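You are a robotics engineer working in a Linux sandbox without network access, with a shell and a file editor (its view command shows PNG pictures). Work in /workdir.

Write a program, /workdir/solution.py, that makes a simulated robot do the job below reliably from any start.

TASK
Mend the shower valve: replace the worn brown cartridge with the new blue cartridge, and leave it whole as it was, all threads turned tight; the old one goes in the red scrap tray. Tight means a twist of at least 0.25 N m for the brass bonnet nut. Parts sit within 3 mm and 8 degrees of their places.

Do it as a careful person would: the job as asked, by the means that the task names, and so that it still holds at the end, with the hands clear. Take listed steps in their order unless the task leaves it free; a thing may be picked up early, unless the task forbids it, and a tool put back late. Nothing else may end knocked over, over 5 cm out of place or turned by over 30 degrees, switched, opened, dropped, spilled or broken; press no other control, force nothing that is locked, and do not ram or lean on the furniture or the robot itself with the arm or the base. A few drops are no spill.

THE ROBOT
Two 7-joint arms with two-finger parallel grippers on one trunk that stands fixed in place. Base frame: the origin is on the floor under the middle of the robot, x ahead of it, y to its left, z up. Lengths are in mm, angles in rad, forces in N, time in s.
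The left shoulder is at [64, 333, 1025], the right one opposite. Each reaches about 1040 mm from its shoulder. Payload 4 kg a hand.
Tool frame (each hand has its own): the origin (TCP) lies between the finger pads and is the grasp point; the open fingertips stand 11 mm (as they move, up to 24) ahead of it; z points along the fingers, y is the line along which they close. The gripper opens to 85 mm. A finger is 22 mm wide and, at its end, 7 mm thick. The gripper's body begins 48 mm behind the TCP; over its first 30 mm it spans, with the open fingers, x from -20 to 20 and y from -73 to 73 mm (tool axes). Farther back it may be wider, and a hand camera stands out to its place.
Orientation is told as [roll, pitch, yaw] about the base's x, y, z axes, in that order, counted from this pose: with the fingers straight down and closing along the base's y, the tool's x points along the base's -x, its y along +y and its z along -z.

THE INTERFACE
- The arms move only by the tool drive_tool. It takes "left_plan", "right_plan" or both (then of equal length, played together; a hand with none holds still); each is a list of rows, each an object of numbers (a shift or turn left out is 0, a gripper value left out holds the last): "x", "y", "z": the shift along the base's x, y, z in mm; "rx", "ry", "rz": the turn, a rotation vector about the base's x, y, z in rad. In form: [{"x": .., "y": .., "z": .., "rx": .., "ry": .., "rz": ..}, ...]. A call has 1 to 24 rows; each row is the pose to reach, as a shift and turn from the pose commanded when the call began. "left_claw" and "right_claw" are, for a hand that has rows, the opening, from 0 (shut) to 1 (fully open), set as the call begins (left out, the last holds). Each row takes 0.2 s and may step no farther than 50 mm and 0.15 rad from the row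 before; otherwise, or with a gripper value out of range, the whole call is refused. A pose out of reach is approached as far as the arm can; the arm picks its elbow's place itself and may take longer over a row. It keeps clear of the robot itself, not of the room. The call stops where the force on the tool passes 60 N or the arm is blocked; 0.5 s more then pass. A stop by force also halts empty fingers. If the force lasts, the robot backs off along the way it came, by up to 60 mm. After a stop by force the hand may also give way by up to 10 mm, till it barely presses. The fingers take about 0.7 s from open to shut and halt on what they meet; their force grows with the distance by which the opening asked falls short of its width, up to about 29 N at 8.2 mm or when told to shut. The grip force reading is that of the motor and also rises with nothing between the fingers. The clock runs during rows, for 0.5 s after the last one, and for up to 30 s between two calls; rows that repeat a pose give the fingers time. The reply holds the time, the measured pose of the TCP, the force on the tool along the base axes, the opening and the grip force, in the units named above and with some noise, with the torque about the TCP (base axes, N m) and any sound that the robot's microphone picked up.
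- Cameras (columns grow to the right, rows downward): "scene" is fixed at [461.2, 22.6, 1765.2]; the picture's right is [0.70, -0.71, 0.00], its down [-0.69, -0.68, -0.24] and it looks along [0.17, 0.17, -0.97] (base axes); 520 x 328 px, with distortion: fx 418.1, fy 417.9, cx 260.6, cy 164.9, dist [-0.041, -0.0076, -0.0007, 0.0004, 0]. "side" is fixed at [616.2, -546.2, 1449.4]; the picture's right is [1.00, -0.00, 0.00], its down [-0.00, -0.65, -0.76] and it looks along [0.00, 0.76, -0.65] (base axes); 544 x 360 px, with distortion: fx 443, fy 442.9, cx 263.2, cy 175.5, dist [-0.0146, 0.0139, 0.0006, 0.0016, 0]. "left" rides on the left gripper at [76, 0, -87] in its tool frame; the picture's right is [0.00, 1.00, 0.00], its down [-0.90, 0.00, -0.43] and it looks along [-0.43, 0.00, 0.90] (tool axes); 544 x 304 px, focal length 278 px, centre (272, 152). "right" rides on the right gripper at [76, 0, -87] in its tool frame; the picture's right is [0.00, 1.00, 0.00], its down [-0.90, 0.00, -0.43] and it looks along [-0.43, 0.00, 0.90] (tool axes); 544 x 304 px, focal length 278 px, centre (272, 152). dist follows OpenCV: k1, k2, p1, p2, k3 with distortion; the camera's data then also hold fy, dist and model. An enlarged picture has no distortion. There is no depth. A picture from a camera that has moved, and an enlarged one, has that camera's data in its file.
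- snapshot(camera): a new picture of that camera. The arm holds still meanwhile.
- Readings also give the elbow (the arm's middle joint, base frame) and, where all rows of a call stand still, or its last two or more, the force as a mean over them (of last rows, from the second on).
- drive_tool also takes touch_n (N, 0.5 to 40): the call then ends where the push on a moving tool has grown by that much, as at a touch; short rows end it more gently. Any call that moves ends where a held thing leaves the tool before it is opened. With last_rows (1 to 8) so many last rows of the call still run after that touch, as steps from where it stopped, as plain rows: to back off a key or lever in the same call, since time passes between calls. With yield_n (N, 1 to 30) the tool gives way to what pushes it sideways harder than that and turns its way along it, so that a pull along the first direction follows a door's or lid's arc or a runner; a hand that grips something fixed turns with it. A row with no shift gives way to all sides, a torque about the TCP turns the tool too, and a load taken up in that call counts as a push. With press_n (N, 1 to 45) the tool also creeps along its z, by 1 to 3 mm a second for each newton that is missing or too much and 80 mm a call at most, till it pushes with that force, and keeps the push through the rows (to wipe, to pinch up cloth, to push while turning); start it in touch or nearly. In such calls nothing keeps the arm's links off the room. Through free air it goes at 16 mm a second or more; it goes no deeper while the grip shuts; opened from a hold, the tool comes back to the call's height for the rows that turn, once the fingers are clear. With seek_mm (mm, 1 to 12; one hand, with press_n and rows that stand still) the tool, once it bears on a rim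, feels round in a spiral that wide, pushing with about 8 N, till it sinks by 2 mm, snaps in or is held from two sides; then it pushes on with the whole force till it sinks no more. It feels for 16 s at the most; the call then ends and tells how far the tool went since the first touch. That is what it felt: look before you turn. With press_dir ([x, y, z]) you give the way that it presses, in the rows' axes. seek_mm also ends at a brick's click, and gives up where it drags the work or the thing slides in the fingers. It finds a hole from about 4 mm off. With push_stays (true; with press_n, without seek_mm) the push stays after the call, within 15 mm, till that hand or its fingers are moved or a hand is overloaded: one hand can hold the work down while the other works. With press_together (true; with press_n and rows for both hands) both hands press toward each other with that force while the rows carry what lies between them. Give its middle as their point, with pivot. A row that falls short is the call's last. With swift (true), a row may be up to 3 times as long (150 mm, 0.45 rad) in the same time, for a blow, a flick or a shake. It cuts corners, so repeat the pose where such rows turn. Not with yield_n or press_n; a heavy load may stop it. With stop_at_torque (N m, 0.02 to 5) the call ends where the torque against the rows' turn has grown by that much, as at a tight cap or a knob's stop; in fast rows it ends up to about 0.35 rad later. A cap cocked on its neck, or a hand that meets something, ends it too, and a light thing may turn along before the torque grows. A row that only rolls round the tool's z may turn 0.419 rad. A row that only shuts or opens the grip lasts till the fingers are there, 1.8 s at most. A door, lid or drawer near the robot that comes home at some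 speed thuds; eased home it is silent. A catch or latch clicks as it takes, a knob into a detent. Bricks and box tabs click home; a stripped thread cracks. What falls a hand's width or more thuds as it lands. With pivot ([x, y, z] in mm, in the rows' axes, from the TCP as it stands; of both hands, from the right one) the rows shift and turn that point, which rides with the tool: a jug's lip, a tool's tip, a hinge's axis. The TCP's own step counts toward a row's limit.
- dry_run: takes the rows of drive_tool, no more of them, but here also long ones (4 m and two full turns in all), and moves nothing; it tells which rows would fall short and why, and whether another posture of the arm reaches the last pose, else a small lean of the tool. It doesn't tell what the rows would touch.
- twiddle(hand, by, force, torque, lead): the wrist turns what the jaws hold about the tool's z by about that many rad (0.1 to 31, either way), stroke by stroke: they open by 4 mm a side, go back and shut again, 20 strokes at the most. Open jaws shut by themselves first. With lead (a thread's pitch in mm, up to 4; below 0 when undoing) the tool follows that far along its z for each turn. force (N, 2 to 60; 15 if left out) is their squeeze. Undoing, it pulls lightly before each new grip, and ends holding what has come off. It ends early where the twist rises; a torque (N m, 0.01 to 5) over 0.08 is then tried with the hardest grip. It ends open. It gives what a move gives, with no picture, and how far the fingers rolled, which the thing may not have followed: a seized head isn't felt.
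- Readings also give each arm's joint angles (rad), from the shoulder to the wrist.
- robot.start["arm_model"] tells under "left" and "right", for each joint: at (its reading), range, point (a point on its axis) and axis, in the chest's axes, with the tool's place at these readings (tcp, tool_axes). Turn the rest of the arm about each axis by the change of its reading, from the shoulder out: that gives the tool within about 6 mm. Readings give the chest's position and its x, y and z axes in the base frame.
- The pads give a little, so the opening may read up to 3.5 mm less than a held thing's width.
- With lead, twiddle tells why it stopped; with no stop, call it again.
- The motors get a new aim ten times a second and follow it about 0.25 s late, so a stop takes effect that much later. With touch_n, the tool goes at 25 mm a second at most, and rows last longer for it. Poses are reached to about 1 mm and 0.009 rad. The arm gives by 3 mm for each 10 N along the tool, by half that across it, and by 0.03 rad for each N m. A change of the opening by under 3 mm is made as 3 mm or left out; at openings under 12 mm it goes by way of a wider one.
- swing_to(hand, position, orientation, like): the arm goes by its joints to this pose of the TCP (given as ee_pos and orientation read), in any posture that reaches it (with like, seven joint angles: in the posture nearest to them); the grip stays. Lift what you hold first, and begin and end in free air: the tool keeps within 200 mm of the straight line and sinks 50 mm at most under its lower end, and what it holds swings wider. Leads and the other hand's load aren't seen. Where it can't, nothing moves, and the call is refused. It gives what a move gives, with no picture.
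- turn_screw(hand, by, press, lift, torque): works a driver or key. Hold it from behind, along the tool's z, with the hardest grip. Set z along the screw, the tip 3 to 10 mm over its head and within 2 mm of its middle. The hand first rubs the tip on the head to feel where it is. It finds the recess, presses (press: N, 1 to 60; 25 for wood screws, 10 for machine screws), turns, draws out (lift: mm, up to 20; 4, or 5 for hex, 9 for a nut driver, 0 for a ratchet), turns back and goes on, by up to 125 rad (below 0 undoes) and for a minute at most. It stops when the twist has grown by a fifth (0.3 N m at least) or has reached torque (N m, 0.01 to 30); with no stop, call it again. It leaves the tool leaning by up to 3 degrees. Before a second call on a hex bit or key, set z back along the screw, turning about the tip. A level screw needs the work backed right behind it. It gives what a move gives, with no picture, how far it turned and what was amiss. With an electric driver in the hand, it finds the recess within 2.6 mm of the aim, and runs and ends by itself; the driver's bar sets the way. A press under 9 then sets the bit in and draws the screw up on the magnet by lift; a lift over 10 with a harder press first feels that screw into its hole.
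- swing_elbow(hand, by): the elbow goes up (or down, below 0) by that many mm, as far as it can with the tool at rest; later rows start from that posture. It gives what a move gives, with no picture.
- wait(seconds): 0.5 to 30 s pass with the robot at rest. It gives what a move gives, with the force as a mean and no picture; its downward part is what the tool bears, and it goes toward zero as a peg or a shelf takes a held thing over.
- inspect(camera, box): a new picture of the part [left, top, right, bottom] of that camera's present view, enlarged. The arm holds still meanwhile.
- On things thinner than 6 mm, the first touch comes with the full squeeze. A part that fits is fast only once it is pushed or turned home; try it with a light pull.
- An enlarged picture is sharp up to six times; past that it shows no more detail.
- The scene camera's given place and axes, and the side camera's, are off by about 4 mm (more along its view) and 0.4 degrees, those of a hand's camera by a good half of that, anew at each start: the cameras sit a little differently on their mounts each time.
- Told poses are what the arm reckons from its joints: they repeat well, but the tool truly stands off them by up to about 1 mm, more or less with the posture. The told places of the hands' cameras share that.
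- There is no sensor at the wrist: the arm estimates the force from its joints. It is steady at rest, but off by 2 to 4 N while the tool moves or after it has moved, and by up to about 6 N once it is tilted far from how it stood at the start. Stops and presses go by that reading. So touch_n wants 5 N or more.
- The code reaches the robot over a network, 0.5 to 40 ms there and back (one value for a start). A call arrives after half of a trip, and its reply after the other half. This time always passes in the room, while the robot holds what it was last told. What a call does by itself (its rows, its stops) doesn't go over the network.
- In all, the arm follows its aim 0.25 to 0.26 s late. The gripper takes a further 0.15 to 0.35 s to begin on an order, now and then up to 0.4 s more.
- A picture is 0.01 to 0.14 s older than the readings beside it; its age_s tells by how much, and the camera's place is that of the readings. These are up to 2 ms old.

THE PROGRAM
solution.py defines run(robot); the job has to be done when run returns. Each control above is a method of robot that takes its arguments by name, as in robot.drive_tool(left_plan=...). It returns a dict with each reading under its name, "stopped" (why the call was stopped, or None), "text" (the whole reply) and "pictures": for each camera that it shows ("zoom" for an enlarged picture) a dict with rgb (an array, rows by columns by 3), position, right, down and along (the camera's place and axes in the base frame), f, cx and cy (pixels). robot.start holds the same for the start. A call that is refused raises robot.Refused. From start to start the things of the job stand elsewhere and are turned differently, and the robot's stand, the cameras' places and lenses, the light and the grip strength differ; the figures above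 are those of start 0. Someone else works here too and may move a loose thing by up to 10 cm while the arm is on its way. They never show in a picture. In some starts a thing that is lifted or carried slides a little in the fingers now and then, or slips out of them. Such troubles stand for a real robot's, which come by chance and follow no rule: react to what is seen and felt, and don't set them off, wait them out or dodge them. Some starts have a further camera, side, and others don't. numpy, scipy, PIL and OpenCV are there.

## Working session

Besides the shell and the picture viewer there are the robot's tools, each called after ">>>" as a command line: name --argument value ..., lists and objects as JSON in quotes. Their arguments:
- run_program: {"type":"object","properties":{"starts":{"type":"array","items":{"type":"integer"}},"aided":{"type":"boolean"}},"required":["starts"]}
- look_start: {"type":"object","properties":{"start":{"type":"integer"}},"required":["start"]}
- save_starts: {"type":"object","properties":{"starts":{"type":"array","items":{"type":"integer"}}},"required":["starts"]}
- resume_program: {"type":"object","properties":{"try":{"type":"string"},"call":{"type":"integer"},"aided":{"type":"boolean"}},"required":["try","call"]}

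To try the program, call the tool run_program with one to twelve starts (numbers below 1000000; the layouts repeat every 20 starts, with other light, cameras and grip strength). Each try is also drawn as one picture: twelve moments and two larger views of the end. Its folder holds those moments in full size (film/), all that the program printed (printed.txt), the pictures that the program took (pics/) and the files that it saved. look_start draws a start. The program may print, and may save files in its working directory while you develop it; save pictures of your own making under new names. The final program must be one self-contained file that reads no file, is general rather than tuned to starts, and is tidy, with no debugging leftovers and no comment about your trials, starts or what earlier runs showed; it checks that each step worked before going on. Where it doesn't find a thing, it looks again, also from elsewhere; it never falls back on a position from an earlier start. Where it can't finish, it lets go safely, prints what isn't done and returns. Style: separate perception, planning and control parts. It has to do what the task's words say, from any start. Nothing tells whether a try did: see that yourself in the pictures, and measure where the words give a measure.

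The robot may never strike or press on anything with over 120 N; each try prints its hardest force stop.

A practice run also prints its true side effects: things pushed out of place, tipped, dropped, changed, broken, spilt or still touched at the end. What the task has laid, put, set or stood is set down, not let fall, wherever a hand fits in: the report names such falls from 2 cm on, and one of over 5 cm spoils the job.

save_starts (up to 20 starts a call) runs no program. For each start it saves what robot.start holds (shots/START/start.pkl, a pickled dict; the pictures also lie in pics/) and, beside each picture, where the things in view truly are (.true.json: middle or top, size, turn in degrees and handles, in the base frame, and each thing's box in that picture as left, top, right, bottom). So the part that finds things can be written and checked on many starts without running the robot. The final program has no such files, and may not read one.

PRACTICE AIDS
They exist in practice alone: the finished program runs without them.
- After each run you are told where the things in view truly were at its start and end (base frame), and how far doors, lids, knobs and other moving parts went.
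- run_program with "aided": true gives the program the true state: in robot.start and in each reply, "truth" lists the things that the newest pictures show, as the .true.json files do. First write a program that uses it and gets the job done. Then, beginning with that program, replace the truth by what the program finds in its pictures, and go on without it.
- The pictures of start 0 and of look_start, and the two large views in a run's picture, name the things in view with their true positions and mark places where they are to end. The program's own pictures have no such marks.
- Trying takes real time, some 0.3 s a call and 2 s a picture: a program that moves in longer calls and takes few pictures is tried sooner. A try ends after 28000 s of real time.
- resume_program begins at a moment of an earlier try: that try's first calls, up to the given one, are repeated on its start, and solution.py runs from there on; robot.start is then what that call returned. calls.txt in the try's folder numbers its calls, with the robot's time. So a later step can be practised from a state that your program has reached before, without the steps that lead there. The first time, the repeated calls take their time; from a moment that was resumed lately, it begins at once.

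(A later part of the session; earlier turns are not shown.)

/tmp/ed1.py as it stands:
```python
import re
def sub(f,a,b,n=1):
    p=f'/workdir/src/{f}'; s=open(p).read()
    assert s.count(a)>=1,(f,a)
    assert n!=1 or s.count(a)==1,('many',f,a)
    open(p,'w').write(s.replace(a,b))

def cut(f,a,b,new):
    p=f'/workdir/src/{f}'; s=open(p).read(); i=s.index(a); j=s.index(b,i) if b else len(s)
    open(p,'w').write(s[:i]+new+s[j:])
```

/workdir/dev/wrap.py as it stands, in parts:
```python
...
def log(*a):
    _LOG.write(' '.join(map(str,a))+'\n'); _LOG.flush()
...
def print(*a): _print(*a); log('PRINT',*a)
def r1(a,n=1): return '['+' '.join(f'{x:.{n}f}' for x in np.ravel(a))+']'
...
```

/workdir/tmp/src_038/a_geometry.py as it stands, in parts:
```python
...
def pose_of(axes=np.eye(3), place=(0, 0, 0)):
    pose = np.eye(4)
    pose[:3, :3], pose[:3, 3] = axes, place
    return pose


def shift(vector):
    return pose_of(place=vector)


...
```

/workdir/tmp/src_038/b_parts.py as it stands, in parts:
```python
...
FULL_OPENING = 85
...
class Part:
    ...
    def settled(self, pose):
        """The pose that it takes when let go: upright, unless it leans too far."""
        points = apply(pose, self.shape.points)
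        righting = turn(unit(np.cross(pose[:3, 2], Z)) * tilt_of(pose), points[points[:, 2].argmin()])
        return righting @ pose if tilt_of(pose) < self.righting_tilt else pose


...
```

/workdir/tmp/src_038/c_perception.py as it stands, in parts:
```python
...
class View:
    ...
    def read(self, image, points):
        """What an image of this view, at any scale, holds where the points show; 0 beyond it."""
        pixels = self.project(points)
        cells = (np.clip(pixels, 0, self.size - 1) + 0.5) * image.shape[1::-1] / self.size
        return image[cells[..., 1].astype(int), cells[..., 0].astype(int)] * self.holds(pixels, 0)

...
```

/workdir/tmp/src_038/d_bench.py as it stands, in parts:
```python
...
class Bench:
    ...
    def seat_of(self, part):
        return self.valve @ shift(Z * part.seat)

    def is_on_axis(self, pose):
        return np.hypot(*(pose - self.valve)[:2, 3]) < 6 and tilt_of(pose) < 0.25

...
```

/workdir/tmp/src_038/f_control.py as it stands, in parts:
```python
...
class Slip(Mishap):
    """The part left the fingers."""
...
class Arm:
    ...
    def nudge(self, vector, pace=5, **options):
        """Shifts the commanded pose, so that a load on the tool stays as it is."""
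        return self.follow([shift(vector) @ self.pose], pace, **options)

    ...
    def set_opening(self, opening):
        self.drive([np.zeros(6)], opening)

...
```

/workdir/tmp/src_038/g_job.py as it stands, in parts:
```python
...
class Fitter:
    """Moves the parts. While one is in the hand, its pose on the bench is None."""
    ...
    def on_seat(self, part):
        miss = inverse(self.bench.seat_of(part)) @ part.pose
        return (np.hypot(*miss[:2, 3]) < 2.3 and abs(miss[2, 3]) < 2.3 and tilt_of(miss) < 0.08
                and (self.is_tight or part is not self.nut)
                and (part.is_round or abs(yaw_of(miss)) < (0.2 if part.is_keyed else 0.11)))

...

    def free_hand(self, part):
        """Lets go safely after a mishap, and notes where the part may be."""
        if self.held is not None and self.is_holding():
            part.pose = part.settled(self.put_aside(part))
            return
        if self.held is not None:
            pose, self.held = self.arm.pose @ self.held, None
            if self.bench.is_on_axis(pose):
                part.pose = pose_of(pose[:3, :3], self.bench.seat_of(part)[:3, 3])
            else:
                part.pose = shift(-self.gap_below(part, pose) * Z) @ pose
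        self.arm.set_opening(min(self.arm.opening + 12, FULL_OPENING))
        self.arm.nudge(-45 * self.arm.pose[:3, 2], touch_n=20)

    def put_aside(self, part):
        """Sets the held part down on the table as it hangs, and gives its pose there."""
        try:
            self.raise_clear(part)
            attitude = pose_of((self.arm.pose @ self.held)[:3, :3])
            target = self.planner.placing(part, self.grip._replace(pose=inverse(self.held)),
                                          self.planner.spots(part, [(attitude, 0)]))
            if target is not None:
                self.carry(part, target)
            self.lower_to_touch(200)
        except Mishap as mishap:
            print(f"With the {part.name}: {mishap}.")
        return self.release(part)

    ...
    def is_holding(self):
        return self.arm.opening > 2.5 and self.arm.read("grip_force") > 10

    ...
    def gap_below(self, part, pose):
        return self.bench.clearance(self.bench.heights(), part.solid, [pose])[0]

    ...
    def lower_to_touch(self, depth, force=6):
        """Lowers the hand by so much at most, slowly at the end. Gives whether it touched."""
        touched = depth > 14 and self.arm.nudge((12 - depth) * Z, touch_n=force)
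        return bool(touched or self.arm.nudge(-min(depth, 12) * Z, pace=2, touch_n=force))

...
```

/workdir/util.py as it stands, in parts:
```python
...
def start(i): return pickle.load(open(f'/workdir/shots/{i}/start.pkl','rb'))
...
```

```bash
cd /workdir; N=$(grep -n "slipped" runs/039_start69/log.txt | head -1 | cut -d: -f1); sed -n "$((N-16)),$((N+40))p" runs/039_start69/log.txt | cut -c1-260
```

```text
      c311 t721 [-3.9 -70.8 218.1]x14 claw=1 -> [490.7 40.5 1127.7] [0.00 0.30 3.14] F [-1 1 -1] T -0.06 w 85.0 0.1 q [1.2 0.4 0.7 1.3 -0.1 1.3 -0.5] 
      c313 t723 swing_to  -> [490.8 40.1 1127.3] [0.00 0.30 3.14] F [-1 1 -1] T -0.05 w 85.0 0.0 q [1.4 0.4 1.1 1.3 -0.3 1.4 -0.3] 
      c314 t725 [-31.5 170.1 -5.5]x8 claw=1 -> [458.9 210.6 1122.2] [0.00 0.19 3.14] F [-0 -0 -1] T -0.1 w 85.0 0.2 q [1.3 0.2 1.2 1.5 -0.1 1.4 -0.1] 
      c316 t727 swing_to  -> [459.0 210.3 1122.1] [0.00 0.19 3.14] F [-1 0 -2] T -0.03 w 85.0 0.1 q [1.5 0.3 1.6 1.5 -0.3 1.4 0.1] 
    tray True [514 -136] [74, 75]
  = grip w56 z[0.00 0.00 -1.00] y[0.00 1.00 0.00] at[0 0 28] cost0.0 0.2s
      c317 t730 [1.7 128.5 -331.4]x13 claw=0.92 -> [459.9 339.3 790.4] [0.00 0.00 -2.09] F [-1 -1 2] T 0.09 w 78.0 0.1 q [0.7 0.9 1.2 2.0 -1.1 1.0 -0.0] 
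  = fit_slid trim plate v[76] s0.92 [460.0 338.3 740.0] yaw -120.0 tilt 0.2 | err [-1.0 -0.7 -0.1] yaw -0 T.tilt 0 0.2s
      c319 t733 [0.9 -0.6 -21.9]x5 touch_n=10 -> [461.6 339.0 768.3] [0.00 0.00 -2.09] F [-1 0 0] T 0.07 w 78.0 0.1 q [0.7 0.9 1.1 2.0 -1.1 0.9 0.0] 
      c320 t734 [0.0 0.0 0.0]x1 claw=0 -> [461.5 338.7 769.0] [0.00 0.00 -2.10] F [0 -0 -1] T 0.02 w 55.6 36.7 q [0.7 0.9 1.1 2.0 -1.1 0.9 0.0] 
> lift c320 t734 trim plate
      c321 t736 [0.0 0.0 13.7]x4  -> [461.3 338.7 782.3] [0.00 0.00 -2.10] F [-0 0 -3] T -0.06 w 55.6 36.8 q [0.7 0.9 1.1 2.0 -1.1 1.0 -0.0] 
  = fit_held trim plate v[77] s0.87 [460.2 337.8 752.9] yaw -120.3 tilt 0.1 | err [-1.8 -1.2 -0.3] yaw -0 T.tilt 0 | held [-0.4 0.1 28.9] d [-0.0 0.1 0.4] [0.3 -0.1 0.0] Td [1.9 1.2 0.2] 2.9s
  = placing ('[494 110 814]', 179, 0)
> carry c322 t736 trim plate
      c323 t741 [33.5 -228.2 140.4]x20  -> [477.0 235.0 865.3] [0.00 0.00 -2.58] F [-1 0 -1] T -0.01 w 25.2 2.6 q [1.0 0.8 1.2 1.9 -0.8 1.1 -0.0] stopped in row 11 (left hand): the held thing left the tool; the commanded pose is now the measured one
PRINT With the trim plate: the part slipped out of the fingers.
> free_hand c323 t741 trim plate
      c324 t742 [0.0 0.0 0.0]x1 claw=0.44 -> [476.9 234.9 865.0] [0.00 0.00 -2.58] F [-0 0 -1] T 0.03 w 37.1 0.1 q [1.0 0.8 1.2 1.9 -0.8 1.1 -0.0] 
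      c325 t745 [-0.2 0.0 45.0]x10 touch_n=20 -> [476.4 234.9 910.3] [0.00 0.00 -2.58] F [-1 1 -1] T -0.16 w 37.1 0.0 q [1.0 0.7 1.2 1.8 -0.7 1.2 -0.1] 
      c326 t746 [2.0 0.8 -20.9]x2 claw=1 -> [478.2 236.2 888.9] [0.00 0.00 -2.62] F [0 -0 0] T 0.03 w 84.7 0.2 q [1.0 0.7 1.2 1.8 -0.8 1.1 -0.0] 
      c328 t750 [-2.3 -0.1 0.5]x14 claw=1 -> [476.2 235.9 889.7] [0.00 -0.00 -1.05] F [0 0 -0] T -0.08 w 84.7 0.1 q [1.0 1.0 1.5 1.8 -1.0 1.4 -1.4] 
      c330 t752 swing_to  -> [476.2 235.6 889.6] [0.00 0.00 -1.05] F [-0 0 -1] T -0.22 w 84.7 0.0 q [0.9 0.6 1.0 1.8 -0.6 1.0 -1.7] 
      c331 t756 [1.4 -1.9 -0.1]x20 claw=1 -> [477.7 234.7 889.6] [0.00 -0.00 2.72] F [-2 0 -1] T -0.03 w 84.7 0.1 q [0.5 0.5 0.3 1.8 -0.2 0.9 0.4] 
      c332 t758 [0.2 -1.5 -0.2]x6 claw=1 -> [478.3 232.7 889.5] [0.00 0.00 2.09] F [0 0 -1] T 0.02 w 84.7 0.0 q [0.4 0.5 0.2 1.8 -0.1 0.9 0.9] 
      c334 t761 swing_to  -> [477.9 233.0 889.5] [0.00 0.00 2.09] F [-0 0 -2] T -0.12 w 84.7 0.1 q [0.9 0.6 1.0 1.8 -0.6 1.0 1.4] 
  = fit_near trim plate v[78, 79, 80] s0.08 [487.8 244.5 808.2] yaw -147.6 tilt 0.6 | err [9.9 -21.5 65.1] yaw -6 T.tilt 3 1.0s
      c335 t766 [12.7 -192.8 237.7]x20 claw=1 -> [490.6 39.5 1127.2] [-0.00 0.30 -3.14] F [-1 2 -1] T -0.16 w 84.7 0.1 q [1.5 0.6 1.5 1.3 -0.6 1.5 -0.1] 
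      c336 t767 [-0.0 0.7 0.0]x1 claw=1 -> [490.4 40.7 1127.6] [0.01 0.30 -3.14] F [-1 1 -0] T -0.15 w 84.7 0.1 q [1.5 0.6 1.5 1.3 -0.6 1.5 -0.1] 
      c338 t770 [-31.1 169.5 -5.8]x8 claw=1 -> [459.7 210.5 1121.2] [0.00 0.19 3.14] F [-1 -1 -0] T 0.02 w 84.7 0.0 q [1.5 0.4 1.6 1.5 -0.4 1.4 0.2] 
    tray True [514 -136] [81, 82]
> find c339 t770 trim plate
  = leads [514 245 755] [451 236 755] [514 290 755] [436 281 755] [472 311 755]
      c340 t772 [88.8 16.5 -213.1]x9 claw=1 -> [548.6 226.8 908.3] [0.00 -0.00 2.62] F [-1 2 -0] T -0.04 w 84.7 0.0 q [0.8 0.8 1.0 1.6 -0.7 1.2 0.9] 
      c342 t776 [-6.8 65.6 31.4]x14 claw=1 -> [541.9 292.3 939.0] [-0.00 -0.00 -2.09] F [0 0 -1] T 0.02 w 84.7 0.1 q [0.8 0.9 1.4 1.6 -0.9 1.5 -0.4] 
      c344 t778 swing_to  -> [542.2 292.8 939.0] [-0.01 -0.00 -2.09] F [-0 1 -3] T -0.2 w 84.7 0.0 q [0.6 0.6 1.0 1.6 -0.5 1.2 -0.7] 
  = fit_lying trim plate v[83, 84] s0.91 [476.2 266.1 743.2] yaw -147.6 tilt 2.5 | err [-1.9 0.5 0.0] yaw -6 T.tilt 3 0.6s
      c345 t779 [-49.4 2.0 -45.9]x3 claw=1 -> [492.3 293.8 893.3] [0.01 -0.00 -2.10] F [1 0 1] T -0.01 w 84.7 0.0 q [0.7 0.6 0.9 1.8 -0.6 1.0 -0.6] 
      c347 t783 [12.4 -42.6 -0.2]x14 claw=1 -> [504.9 251.5 892.9] [-0.01 0.00 2.61] F [-0 1 0] T 0.06 w 84.7 0.0 q [0.5 0.5 0.5 1.7 -0.3 0.9 0.6] 
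      c349 t785 swing_to  -> [505.3 251.6 892.7] [-0.01 0.00 2.62] F [-0 0 -1] T -0.11 w 84.7 0.0 q [0.8 0.6 0.9 1.7 -0.6 1.1 0.9] 
  = fit_near trim plate v[85, 86] s0.92 [476.2 265.7 742.9] yaw -147.6 tilt 2.6 | err [-1.8 0.1 -0.3] yaw -6 T.tilt 3 0.8s
  = grip w56 z[0.00 0.00 -1.00] y[-0.50 0.87 0.00] at[0 0 28] cost0.0 0.2s
      c350 t789 [-28.6 16.9 -99.2]x15 claw=0.92 -> [476.9 268.4 793.9] [0.02 -0.03 -2.05] F [0 0 0] T -0.01 w 78.8 0.0 q [0.8 0.9 1.1 2.0 -1.1 1.0 -0.2] 
  = fit_slid trim plate v[87] s0.09 [476.3 265.0 742.9] yaw -147.4 tilt 2.6 | err [64.2 -61.5 2.7] yaw -1 T.tilt 0 0.2s
PRINT With the trim plate: it is no longer where it was.
> free_hand c351 t789 trim plate
      c352 t791 [0.0 0.0 0.0]x1 claw=1 -> [476.8 268.5 793.8] [0.02 -0.03 -2.05] F [0 0 0] T 0.0 w 85.0 0.1 q [0.8 0.9 1.1 2.0 -1.1 1.0 -0.2] 
      c353 t793 [-0.3 1.8 45.0]x10 touch_n=20 -> [476.0 269.9 838.8] [0.02 -0.03 -2.06] F [0 1 -2] T -0.06 w 85.0 0.0 q [0.9 0.8 1.2 1.9 -1.0 1.1 -0.3] 
      c354 t796 [14.6 -229.7 288.4]x12 claw=1 -> [490.3 40.6 1127.1] [0.00 0.30 3.14] F [-1 1 -1] T -0.09 w 85.0 0.0 q [1.5 0.6 1.4 1.3 -0.5 1.4 -0.2] 
      c356 t798 [-31.0 169.6 -5.3]x8 claw=1 -> [459.3 209.7 1121.4] [0.00 0.20 3.14] F [-1 1 -0] T 0.02 w 85.0 0.0 q [1.5 0.3 1.5 1.6 -0.3 1.4 0.1] 
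    tray True [514 -136] [88, 89]
> find c357 t798 trim plate
  = leads [424 287 755] [451 344 755] [412 368 755] [376 341 755] [469 302 755]
      c358 t802 [-14.8 45.2 -213.3]x15 claw=1 -> [444.4 255.1 907.8] [0.00 -0.01 2.10] F [-0 0 -0] T 0.05 w 85.0 0.1 q [0.9 0.5 0.9 1.9 -0.5 1.0 1.3] 
      c360 t806 [27.0 59.8 31.9]x14 claw=1 -> [472.0 315.3 939.9] [-0.00 0.00 -2.62] F [-0 -1 -1] T -0.13 w 85.0 0.1 q [0.9 0.7 1.4 1.8 -0.7 1.2 0.1] 
  = fit_lying trim plate v[90, 91] s0.92 [411.0 326.6 739.7] yaw -147.6 tilt 0.3 | err [-1.0 -0.5 -0.5] yaw -2 T.tilt 0 0.4s
      c362 t808 [-32.5 27.9 -50.3]x4 claw=1 -> [439.3 342.9 890.2] [0.00 0.00 -2.62] F [1 -0 0] T 0.05 w 85.0 0.0 q [0.8 0.7 1.3 2.0 -0.7 1.1 0.3] 
```

```bash
cd /workdir && N=$(grep -n "> move.*trim plate" runs/039_start68/log.txt | head -1 | cut -d: -f1); sed -n "$N,$((N+26))p" runs/039_start68/log.txt | cut -c1-240; sed -n 68,135p runs/038_start68/calls.txt | tr '\n' ';'
```

```text
> move c64 t117 trim plate
      c65 t123 [25.1 -223.9 280.7]x20 claw=1 -> [582.5 50.9 1113.2] [-0.04 0.43 3.08] F [0 0 0] T -0.12 w 85.1 0.0 q [1.3 0.7 1.4 1.2 -0.6 1.3 -0.0] 
      c66 t124 [1.3 -10.7 14.1]x2 claw=1 -> [583.8 40.8 1126.9] [0.00 0.45 3.14] F [0 -1 1] T -0.05 w 85.1 0.1 q [1.3 0.7 1.4 1.2 -0.6 1.3 -0.1] 
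      c68 t126 [21.7 169.4 -3.9]x8 claw=1 -> [606.0 209.7 1123.0] [0.00 0.21 -3.14] F [1 -0 0] T -0.01 w 85.1 0.1 q [0.8 0.6 1.3 1.1 -0.7 1.6 0.2] 
    tray True [605 -102] [24, 25]
  = grip w56 z[0.00 0.00 -1.00] y[0.00 1.00 0.00] at[0 0 28] cost0.0 0.7s
      c70 t129 [39.2 -99.5 -258.4]x10 claw=0.92 -> [645.1 110.2 864.1] [-0.00 0.00 -3.14] F [0 0 0] T -0.15 w 78.1 0.1 q [0.8 1.1 1.1 1.1 -0.9 1.4 0.1] 
  = fit_slid trim plate v[26] s0.87 [645.4 109.2 814.3] yaw -179.9 tilt 0.0 | err [0.4 -0.8 0.1] yaw 0 T.tilt 0 0.3s
      c72 t131 [0.1 -0.3 -21.6]x5 touch_n=10 -> [645.1 109.8 842.8] [0.00 -0.00 -3.14] F [1 -1 -1] T -0.01 w 78.1 0.0 q [0.8 1.1 1.0 1.1 -0.9 1.4 0.1] 
      c73 t133 [0.0 0.0 0.0]x1 claw=0 -> [645.1 109.9 843.0] [0.00 -0.00 -3.14] F [1 -1 -0] T 0.0 w 55.7 28.5 q [0.8 1.1 1.0 1.1 -0.9 1.4 0.1] 
> lift c73 t133 trim plate
      c74 t137 [0.0 0.0 80.0]x17  -> [645.0 109.8 923.1] [0.00 -0.00 -3.14] F [1 0 -2] T -0.2 w 55.7 28.4 q [0.7 1.0 1.1 1.0 -0.8 1.6 0.1] 
  = fit_held trim plate v[27] s0.84 [645.2 109.3 894.8] yaw -179.9 tilt 0.2 | err [0.2 -0.7 0.6] yaw 0 T.tilt 0 | held [0.1 -0.2 28.1] d [-0.1 -0.2 -0.4] [0.2 -0.2 0.0] Td [-0.2 -0.9 0.2] 2.9s
  = placing ('[698 327 740]', -150, 0)
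> carry c75 t137 trim plate
      c76 t144 [53.2 217.2 -140.5]x20  -> [698.0 327.7 782.3] [0.01 0.00 -2.61] F [1 -1 -1] T -0.02 w 55.2 29.0 q [0.4 1.2 1.1 1.1 -1.0 1.3 -0.0] 
  = fit_held trim plate v[28] s0.90 [697.8 326.9 750.8] yaw -149.9 tilt 0.4 | err [-0.2 -1.1 -0.4] yaw 0 T.tilt 0 | held [-0.4 -0.2 31.3] d [-0.5 -0.0 3.2] [-0.1 0.2 0.1] Td [0.2 -0.9 2.8] 2.9s
> set_down c77 t144 trim plate
      c78 t148 [0.8 -0.4 -0.6]x2 touch_n=8 -> [699.0 326.9 782.0] [-0.00 -0.00 -2.61] F [1 -1 -2] T -0.01 w 55.2 29.0 q [0.4 1.2 1.1 1.0 -1.0 1.3 -0.0] 
      c79 t150 [0.0 0.0 -12.0]x4 touch_n=6 -> [699.1 326.5 771.6] [-0.00 -0.00 -2.61] F [1 1 1] T -0.13 w 55.2 28.5 q [0.4 1.2 1.0 1.1 -1.0 1.3 -0.0] stopped in row 4 (left hand): the force on the tool changed by as much as was asked; the c
      c80 t151 [0.0 0.0 0.0]x1 claw=0.92 -> [699.1 326.5 771.6] [-0.00 -0.00 -2.61] F [1 0 1] T -0.11 w 78.1 0.0 q [0.4 1.2 1.0 1.1 -1.0 1.3 -0.0] 
      c81 t152 [0.1 -0.0 22.2]x4  -> [699.1 326.3 794.3] [0.00 -0.00 -2.61] F [0 -0 -1] T -0.07 w 78.1 0.1 q [0.4 1.2 1.1 1.0 -1.0 1.4 -0.0] 
      c82 t154 [0.3 0.5 32.0]x2 claw=1 -> [699.8 326.8 826.5] [0.00 -0.00 -2.61] F [1 0 -1] T -0.06 w 85.1 0.0 q [0.4 1.1 1.1 1.0 -0.9 1.4 -0.1] 
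      c84 t157 [-1.0 -1.1 -0.2]x14 claw=1 -> [698.7 325.9 825.7] [-0.01 0.00 2.09] F [1 1 -0] T 0.03 w 85.1 0.1 q [0.3 1.1 0.8 1.0 -0.7 1.3 1.4] 
  = fit_near trim plate v[29, 30] s0.95 [699.6 326.0 740.9] yaw -149.8 tilt 0.2 | err [0.6 0.0 0.8] yaw 0 T.tilt 0 0.6s
> move c85 t157 sleeve
      c86 t162 [-114.9 -285.7 301.5]x20 claw=1 -> [583.6 40.2 1127.9] [-0.01 0.45 3.13] F [0 0 1] T -0.24 w 85.1 0.1 q [1.3 0.7 1.4 1.2 -0.7 1.3 -0.1] 
68 126.1 s swing_to;69 128.2 s drive_tool;70 128.2 s snapshot;71 131.6 s drive_tool;72 131.6 s inspect;73 133.7 s drive_tool;74 135.3 s drive_tool;75 136.9 s drive_tool;76 139.8 s drive_tool;77 141.4 s drive_tool;78 143.3 s drive_tool;79 144.7 s drive_tool;80 146.0 s drive_tool;81 146.0 s inspect;82 148.6 s drive_tool;83 148.6 s inspect;84 153.1 s drive_tool;85 154.2 s drive_tool;86 154.2 s inspect;87 155.7 s swing_to;88 161.1 s drive_tool;89 161.1 s snapshot;90 163.3 s drive_tool;91 163.3 s snapshot;92 165.7 s drive_tool;93 165.8 s inspect;94 168.3 s drive_tool;95 168.3 s inspect;96 175.4 s drive_tool;97 175.4 s inspect;98 178.7 s drive_tool;99 178.7 s inspect;100 184.5 s drive_tool;101 184.5 s inspect;102 187.9 s drive_tool;103 187.9 s inspect;104 190.0 s drive_tool;105 192.5 s drive_tool;106 193.7 s drive_tool;107 193.7 s inspect;108 197.0 s drive_tool;109 197.0 s inspect;110 200.3 s drive_tool;111 200.4 s inspect;112 201.9 s swing_to;113 207.4 s drive_tool;114 208.9 s drive_tool;115 208.9 s snapshot;116 211.4 s swing_to;117 213.5 s drive_tool;118 213.5 s snapshot;119 215.3 s drive_tool;120 217.8 s drive_tool;121 220.1 s drive_tool;122 220.2 s inspect;123 223.5 s drive_tool;124 223.5 s inspect;125 228.0 s drive_tool;126 229.7 s drive_tool;127 229.8 s inspect;128 231.1 s swing_to;129 236.3 s drive_tool;130 236.3 s snapshot;131 238.4 s drive_tool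;132 238.4 s snapshot;133 240.1 s drive_tool;134 242.6 s drive_tool;135 244.9 s drive_tool;
```

```bash
cd /workdir && cat > solution.py <<'EOF'
def run(robot):
    s = robot.start
    print(s.get("stopped"), s["left_ee_pos"], s["left_grip_width"], s["left_grip_force"], s["left_force"])
    r = robot.snapshot(camera="left")
    t = r.get("truth")
    t = t if isinstance(t, list) else t.get("things", [])
    print([(x["name"][:12], x.get("centre"), x.get("tilt")) for x in t if x["name"][:5] in ("round", "chrom")])
EOF
python3 - <<'EOF'
import cv2,numpy as np,glob
fs=sorted(glob.glob('/workdir/runs/038_start69/pics/*_zoom.png'))[-15:]
ims=[]
for f in fs:
    im=cv2.resize(cv2.imread(f),(400,224)); cv2.putText(im,f[-12:-9],(4,16),0,.6,(0,255,255),2); ims.append(im)
cv2.imwrite('/workdir/tmp/s.jpg',np.vstack([np.hstack(ims[i:i+3]) for i in range(0,15,3)]))
EOF
tail -62 runs/038_start69/calls.txt | tr '\n' ';'
```

```text
365 785.5 s drive_tool;366 786.4 s drive_tool;367 797.0 s drive_tool;368 798.0 s drive_tool;369 798.9 s drive_tool;370 799.9 s drive_tool;371 801.1 s drive_tool;372 802.0 s drive_tool;373 803.1 s drive_tool;374 804.2 s drive_tool;375 805.1 s drive_tool;376 806.2 s drive_tool;377 807.5 s drive_tool;378 808.4 s drive_tool;379 809.8 s drive_tool;380 810.8 s drive_tool;381 812.3 s drive_tool;382 812.4 s inspect;383 815.5 s drive_tool;384 816.4 s drive_tool;385 817.3 s drive_tool;386 818.3 s drive_tool;387 819.2 s drive_tool;388 820.1 s drive_tool;389 821.1 s drive_tool;390 822.3 s drive_tool;391 823.2 s drive_tool;392 833.2 s drive_tool;393 834.2 s drive_tool;394 835.2 s drive_tool;395 836.1 s drive_tool;396 837.2 s drive_tool;397 838.2 s drive_tool;398 839.3 s drive_tool;399 840.5 s drive_tool;400 841.4 s drive_tool;401 842.5 s drive_tool;402 844.0 s drive_tool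;403 845.0 s drive_tool;404 846.0 s drive_tool;405 847.1 s drive_tool;406 848.5 s drive_tool;407 850.7 s drive_tool;408 850.7 s inspect;409 853.6 s drive_tool;410 854.5 s drive_tool;411 855.5 s drive_tool;412 856.4 s drive_tool;413 857.3 s drive_tool;414 858.3 s drive_tool;415 859.2 s drive_tool;416 860.4 s drive_tool;417 861.3 s drive_tool;418 868.9 s drive_tool;419 870.2 s drive_tool;420 871.5 s drive_tool;421 873.0 s drive_tool;422 874.2 s drive_tool;423 874.2 s inspect;424 877.6 s drive_tool;425 877.6 s inspect;426 879.5 s swing_to;
```

>>> resume_program --try "038_start68" --call 75 --aided true

```text
start 68: the program ran to its end; ended at 137 s after 1 calls; force stops 0; side effects: shower sleeve is still touched; picture: runs/040_start68/film.png
truly, at the start (base frame, mm): new blue cartridge middle [748.0, 127.0, 783.0], turned 91.0 degrees; chrome sleeve middle [645.0, 110.0, 833.0], turned -90.0 degrees; round trim plate middle [645.0, 110.0, 824.0], turned -90.0 degrees; lever handle middle [615.0, 110.0, 872.0], turned -90.0 degrees; shower scrap top [604.0, -102.0, 744.0], turned -113.0 degrees; red scrap tray middle [604.0, -102.0, 754.0], turned -113.0 degrees; yellow patch cord middle [535.0, -361.0, 743.0]
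truly, at the end (base frame, mm): new blue cartridge middle [748.0, 127.0, 783.0], turned 91.0 degrees; chrome sleeve middle [645.0, 110.0, 840.0], turned -90.0 degrees; round trim plate middle [646.0, 110.0, 831.0], turned -90.0 degrees; lever handle middle [551.0, 280.0, 755.0], turned -60.0 degrees; brass bonnet nut middle [645.0, 110.0, 832.0], turned -90.0 degrees; worn brown cartridge middle [643.0, 110.0, 837.0], turned -90.0 degrees; shower scrap top [604.0, -102.0, 744.0], turned -113.0 degrees; red scrap tray middle [604.0, -102.0, 754.0], turned -113.0 degrees; valve leaflet middle [912.0, 201.0, 873.0], turned -87.0 degrees
stopped in row 6 (left hand): the held thing left the tool; the commanded pose is now the measured one [644.6, 110.0, 872.3] 48.0 17.7 [0.8, -0.8, -1.5]
[('chrome sleev', [645.0, 110.0, 840.0], 0), ('round trim p', [646.0, 110.0, 831.0], 0)]
```

>>> resume_program --try "038_start68" --call 76 --aided true

```text
start 68: the program ran to its end; ended at 140 s after 1 calls; force stops 0; side effects: shower sleeve is still touched; picture: runs/041_start68/film.png
truly, at the start (base frame, mm): new blue cartridge middle [748.0, 127.0, 783.0], turned 91.0 degrees; chrome sleeve middle [645.0, 110.0, 833.0], turned -90.0 degrees; round trim plate middle [645.0, 110.0, 824.0], turned -90.0 degrees; lever handle middle [615.0, 110.0, 872.0], turned -90.0 degrees; shower scrap top [604.0, -102.0, 744.0], turned -113.0 degrees; red scrap tray middle [604.0, -102.0, 754.0], turned -113.0 degrees; yellow patch cord middle [535.0, -361.0, 743.0]
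truly, at the end (base frame, mm): new blue cartridge middle [748.0, 127.0, 783.0], turned 91.0 degrees; chrome sleeve middle [645.0, 110.0, 891.0], turned -90.0 degrees; round trim plate middle [645.0, 110.0, 882.0], turned -90.0 degrees; lever handle middle [551.0, 280.0, 755.0], turned -60.0 degrees; brass bonnet nut middle [645.0, 110.0, 832.0], turned -90.0 degrees; shower scrap top [604.0, -102.0, 744.0], turned -113.0 degrees; red scrap tray middle [604.0, -102.0, 754.0], turned -113.0 degrees; valve leaflet middle [912.0, 201.0, 873.0], turned -87.0 degrees
None [644.4, 110.1, 923.8] 48.0 27.8 [-0.3, 0.3, -1.6]
[('chrome sleev', [645.0, 110.0, 891.0], 0), ('round trim p', [645.0, 110.0, 882.0], 0)]
```

View /workdir/tmp/s.jpg

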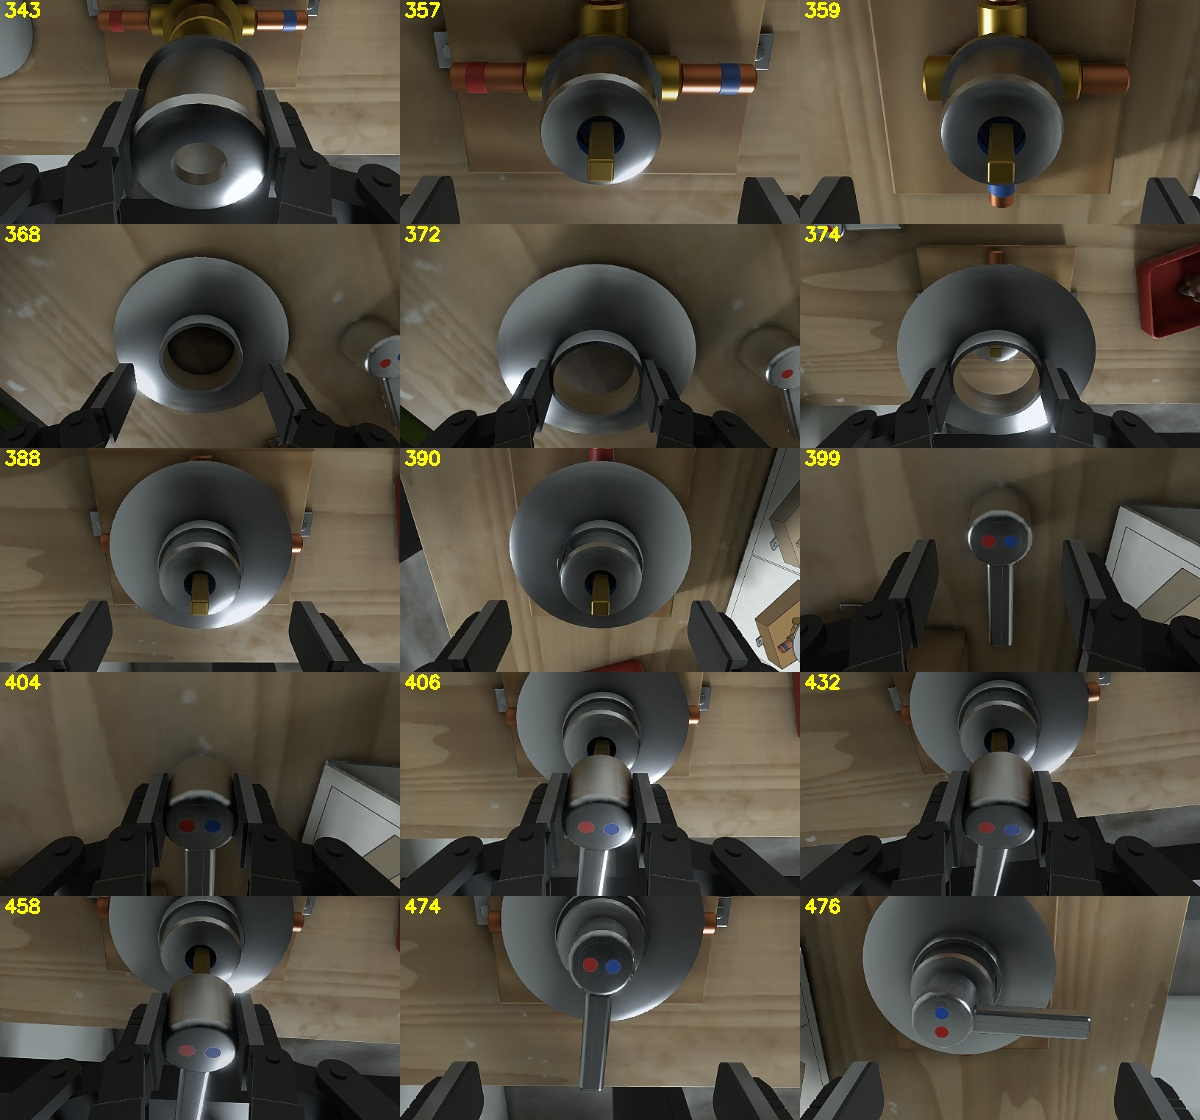

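```bash
cd /workdir && cp tmp/cand_038.py solution.py; N=$(grep -n "> move.*handle" runs/039_start69/log.txt | tail -1 | cut -d: -f1); sed -n "$N,\$p" runs/039_start69/log.txt | cut -c1-200 | grep -v "claw=1"; grep -c "home False" runs/027_*/log.txt runs/03[3-7]_*/log.txt | grep -v ":0"; grep -l "seek_mm" runs/027_*/log.txt runs/03[3-9]_*/log.txt; for d in runs/032_* runs/038_*; do echo -n "$(tail -1 $d/calls.txt | cut -d' ' -f1) "; done
```

```text
> move c390 t854 handle
    tray True [514 -136] [99, 100]
  = grip w32 z[0.00 0.00 -1.00] y[0.00 1.00 0.00] at[0 0 26] cost0.0 0.1s
      c395 t864 [150.9 29.5 -317.1]x13 claw=0.64 -> [610.4 240.0 804.3] [0.00 0.00 2.62] F [0 0 0] T -0.02 w 53.9 0.2 q [0.6 1.0 0.8 1.4 -0.8 1.1 0.9] 
  = fit_slid handle v[101] s0.90 [609.4 239.9 739.4] yaw 150.7 tilt 0.2 | err [-0.9 -0.9 -0.6] yaw -0 T.tilt 0 0.4s
      c397 t866 [-0.2 0.5 -38.0]x7 touch_n=10 -> [610.0 240.1 766.0] [-0.00 0.00 2.63] F [0 -1 1] T 0.11 w 53.9 0.1 q [0.6 1.0 0.8 1.5 -0.8 1.0 0.9] 
      c398 t868 [0.0 0.0 0.0]x1 claw=0 -> [610.0 240.2 766.3] [-0.00 0.01 2.63] F [0 -0 0] T 0.14 w 31.8 36.7 q [0.6 1.0 0.8 1.5 -0.8 1.0 0.9] 
> lift c398 t868 handle
      c399 t869 [0.0 0.0 14.1]x4  -> [609.8 239.9 780.3] [-0.00 0.01 2.63] F [0 0 -2] T -0.26 w 31.8 36.7 q [0.6 1.0 0.8 1.5 -0.8 1.0 0.9] 
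  = fit_held handle v[102] s0.87 [609.0 239.4 753.7] yaw 150.5 tilt 0.3 | err [-1.3 -0.3 -0.4] yaw -0 T.tilt 0 | held [0.1 0.3 26.0] d [0.1 0.3 -0.4] [-0.1 0.1 0.5] Td [1.1 -0.9 -0.8] 1.9s
  = placing ('[494 110 857]', 179, 0)
> carry c400 t869 handle
      c401 t875 [-115.4 -129.5 139.4]x17  -> [495.1 110.7 920.0] [-0.00 -0.00 3.13] F [0 -0 -2] T 0.01 w 31.8 36.2 q [1.1 0.7 1.1 1.6 -0.7 1.3 0.1] 
  = fit_held handle v[103] s0.85 [493.7 109.8 894.1] yaw 178.2 tilt 2.1 | err [-0.7 -0.3 1.2] yaw -1 T.tilt 0 | held [-0.3 0.3 25.6] d [-0.5 0.0 -0.4] [0.1 -2.0 0.8] Td [0.8 -0.6 -0.2] 1.9s
> insert c402 t875 handle
      c403 t878 [-1.1 -0.2 -0.0]x2  -> [493.7 111.0 919.6] [0.00 0.03 -3.13] F [-0 0 -2] T 0.02 w 31.8 36.7 q [1.1 0.7 1.1 1.6 -0.7 1.2 0.1] 
      c404 t879 [0.4 -0.5 -4.0]x2 touch_n=8 -> [494.5 110.2 916.1] [0.00 0.03 -3.13] F [0 0 -1] T 0.1 w 31.8 36.0 q [1.1 0.7 1.1 1.6 -0.7 1.2 0.1] 
      c405 t880 [-0.4 0.3 -2.5]x2 touch_n=8 -> [493.2 109.9 913.4] [0.00 0.03 -3.13] F [1 0 -1] T 0.08 w 31.8 36.6 q [1.1 0.7 1.1 1.6 -0.7 1.2 0.1] 
      c406 t881 [0.9 0.6 -1.8]x2 touch_n=8 -> [494.4 110.7 911.9] [0.00 0.03 -3.13] F [1 0 -1] T 0.04 w 31.8 36.7 q [1.1 0.7 1.1 1.6 -0.7 1.2 0.1] 
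      c407 t882 [-0.3 -0.2 -1.8]x2 touch_n=8 -> [494.7 110.6 909.8] [0.00 0.03 -3.13] F [1 0 -1] T -0.02 w 31.8 36.9 q [1.1 0.7 1.1 1.6 -0.7 1.2 0.1] 
      c408 t883 [-0.6 -0.1 -1.2]x2 touch_n=8 -> [494.0 110.2 909.0] [0.00 0.03 -3.13] F [1 -0 -1] T -0.09 w 31.8 36.7 q [1.1 0.7 1.1 1.6 -0.7 1.2 0.1] 
      c409 t884 [0.1 0.3 -1.4]x2 touch_n=8 -> [493.8 110.2 907.3] [0.00 0.03 -3.13] F [1 -0 -1] T -0.05 w 31.8 36.9 q [1.1 0.7 1.1 1.6 -0.7 1.2 0.1] 
  = lined [-0.29 -0.34 24.01] tilt 0.3
      c410 t885 [0.0 0.0 -17.0]x5 touch_n=6 -> [494.1 110.3 890.6] [0.00 0.03 -3.13] F [2 -2 0] T 0.11 w 31.8 37.0 q [1.1 0.8 1.1 1.7 -0.7 1.1 0.2] 
      c411 t887 [0.0 0.0 -12.0]x7 touch_n=6 -> [494.1 110.2 884.0] [0.00 0.03 -3.13] F [2 -2 -3] T 0.11 w 31.8 37.2 q [1.1 0.8 1.1 1.7 -0.7 1.1 0.2] stopped in row 6 (left hand): the force on the tool
  = home True 0.7 [2 -2 -3]
      c412 t888 [0.0 0.0 0.0]x1 claw=0.64 -> [493.6 111.2 885.2] [-0.00 0.04 -3.12] F [-1 -0 -1] T 0.14 w 53.9 0.1 q [1.1 0.8 1.1 1.7 -0.7 1.1 0.1] 
      c413 t890 [-1.3 -0.2 38.1]x5  -> [492.3 111.1 923.5] [-0.00 0.04 -3.12] F [-0 0 -2] T -0.13 w 53.9 0.1 q [1.1 0.7 1.1 1.6 -0.7 1.2 0.1] 
      c418 t896 swing_to  -> [466.1 109.0 949.5] [0.00 0.00 1.58] F [-0 1 -1] T 0.0 w 85.0 0.1 q [1.1 0.6 1.0 1.6 -0.5 1.2 1.5] 
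  = fit_near handle v[104, 105] s0.79 [494.0 109.8 858.1] yaw 178.9 tilt 1.6 | err [-1.4 0.1 0.4] yaw -0 T.tilt 2 1.2s
PRINT The valve is mended.
END 418 895.6
runs/033_start34/log.txt:2
runs/037_start31/log.txt:1
runs/027_start40/log.txt
runs/027_start49/log.txt
runs/033_start34/log.txt
runs/034_start35/log.txt
runs/037_start31/log.txt
371 364 375 378 386 380 388 386 461 383 359 361 397 390 370 373 284 426 366 363 373 362 379 378 
```

```bash
cd /workdir && python3 - <<'EOF'
exec(open('/tmp/ed1.py').read())
cut('g_job.py','    def free_hand(self, part):','    def put_aside(self, part):','''    def free_hand(self, part):
        """Lets go safely after a mishap, and notes where the part may be. Until the part is clear
        of other things, the fingers may have shut on one of those: then nothing is carried off."""
        if self.held is not None:
            pose = self.arm.pose @ self.held
            gap = self.gap_below(part, pose)
            if self.is_holding() and gap > 5:
                part.pose = part.settled(self.put_aside(part))
                return
            seated = pose_of(pose[:3, :3], self.bench.seat_of(part)[:3, 3])
            self.held, part.pose = None, seated if self.bench.is_on_axis(pose) else shift(-gap * Z) @ pose
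            if self.is_holding():
                self.lower_to_touch(100)
        self.arm.set_opening(min(self.arm.opening + 12, FULL_OPENING))
        self.arm.nudge(-45 * self.arm.pose[:3, 2], touch_n=20)

''')
sub('g_job.py','(0.2 if part.is_keyed else 0.11)','(0.2 if part.is_keyed else 0.07)')
EOF
cat > dev/drop2.py <<'EOF'
# ---- development: let parts go while they are lifted or fitted, to practise the recovery
_D=dict(rng=None,count={})
def _once(self,key,p):
    if _D['rng'] is None: _D['rng']=np.random.default_rng(int(abs(self.arm.robot.start['left_ee_pos'][0]*1000+self.arm.robot.start['pictures']['left']['rgb'].sum())))
    if key in _D['count']: return False
    _D['count'][key]=1; return _D['rng'].random()<p
def _lose(self,then):
    log('  = DROP at',r1(self.arm.pose[:3,3],0))
    self.arm.set_opening(min(self.arm.opening+8,85)); self.arm.nudge(then*Z); self.arm.set_opening(0)
    raise Slip('dropped')
_raise,_line=Fitter.raise_clear,Fitter.line_up
def _raise2(self,part):
    pose=self.arm.pose@self.held; ax=self.bench.is_on_axis(pose)
    if _once(self,(part.name,'lift',ax),.75 if ax else .25):
        missing=14-self.gap_below(part,pose)
        self.arm.nudge(missing*_D['rng'].uniform(.1,1)*Z); _lose(self,4)
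    return _raise(self,part)
def _line2(self,part,target):
    if _once(self,(part.name,'fit'),.5):
        if _D['rng'].random()<.6: _line(self,part,target)
        _lose(self,-2)
    return _line(self,part,target)
Fitter.raise_clear,Fitter.line_up=_raise2,_line2
EOF
python3 build.py wrap drop2
```

```text
1852 lines; long: []
```

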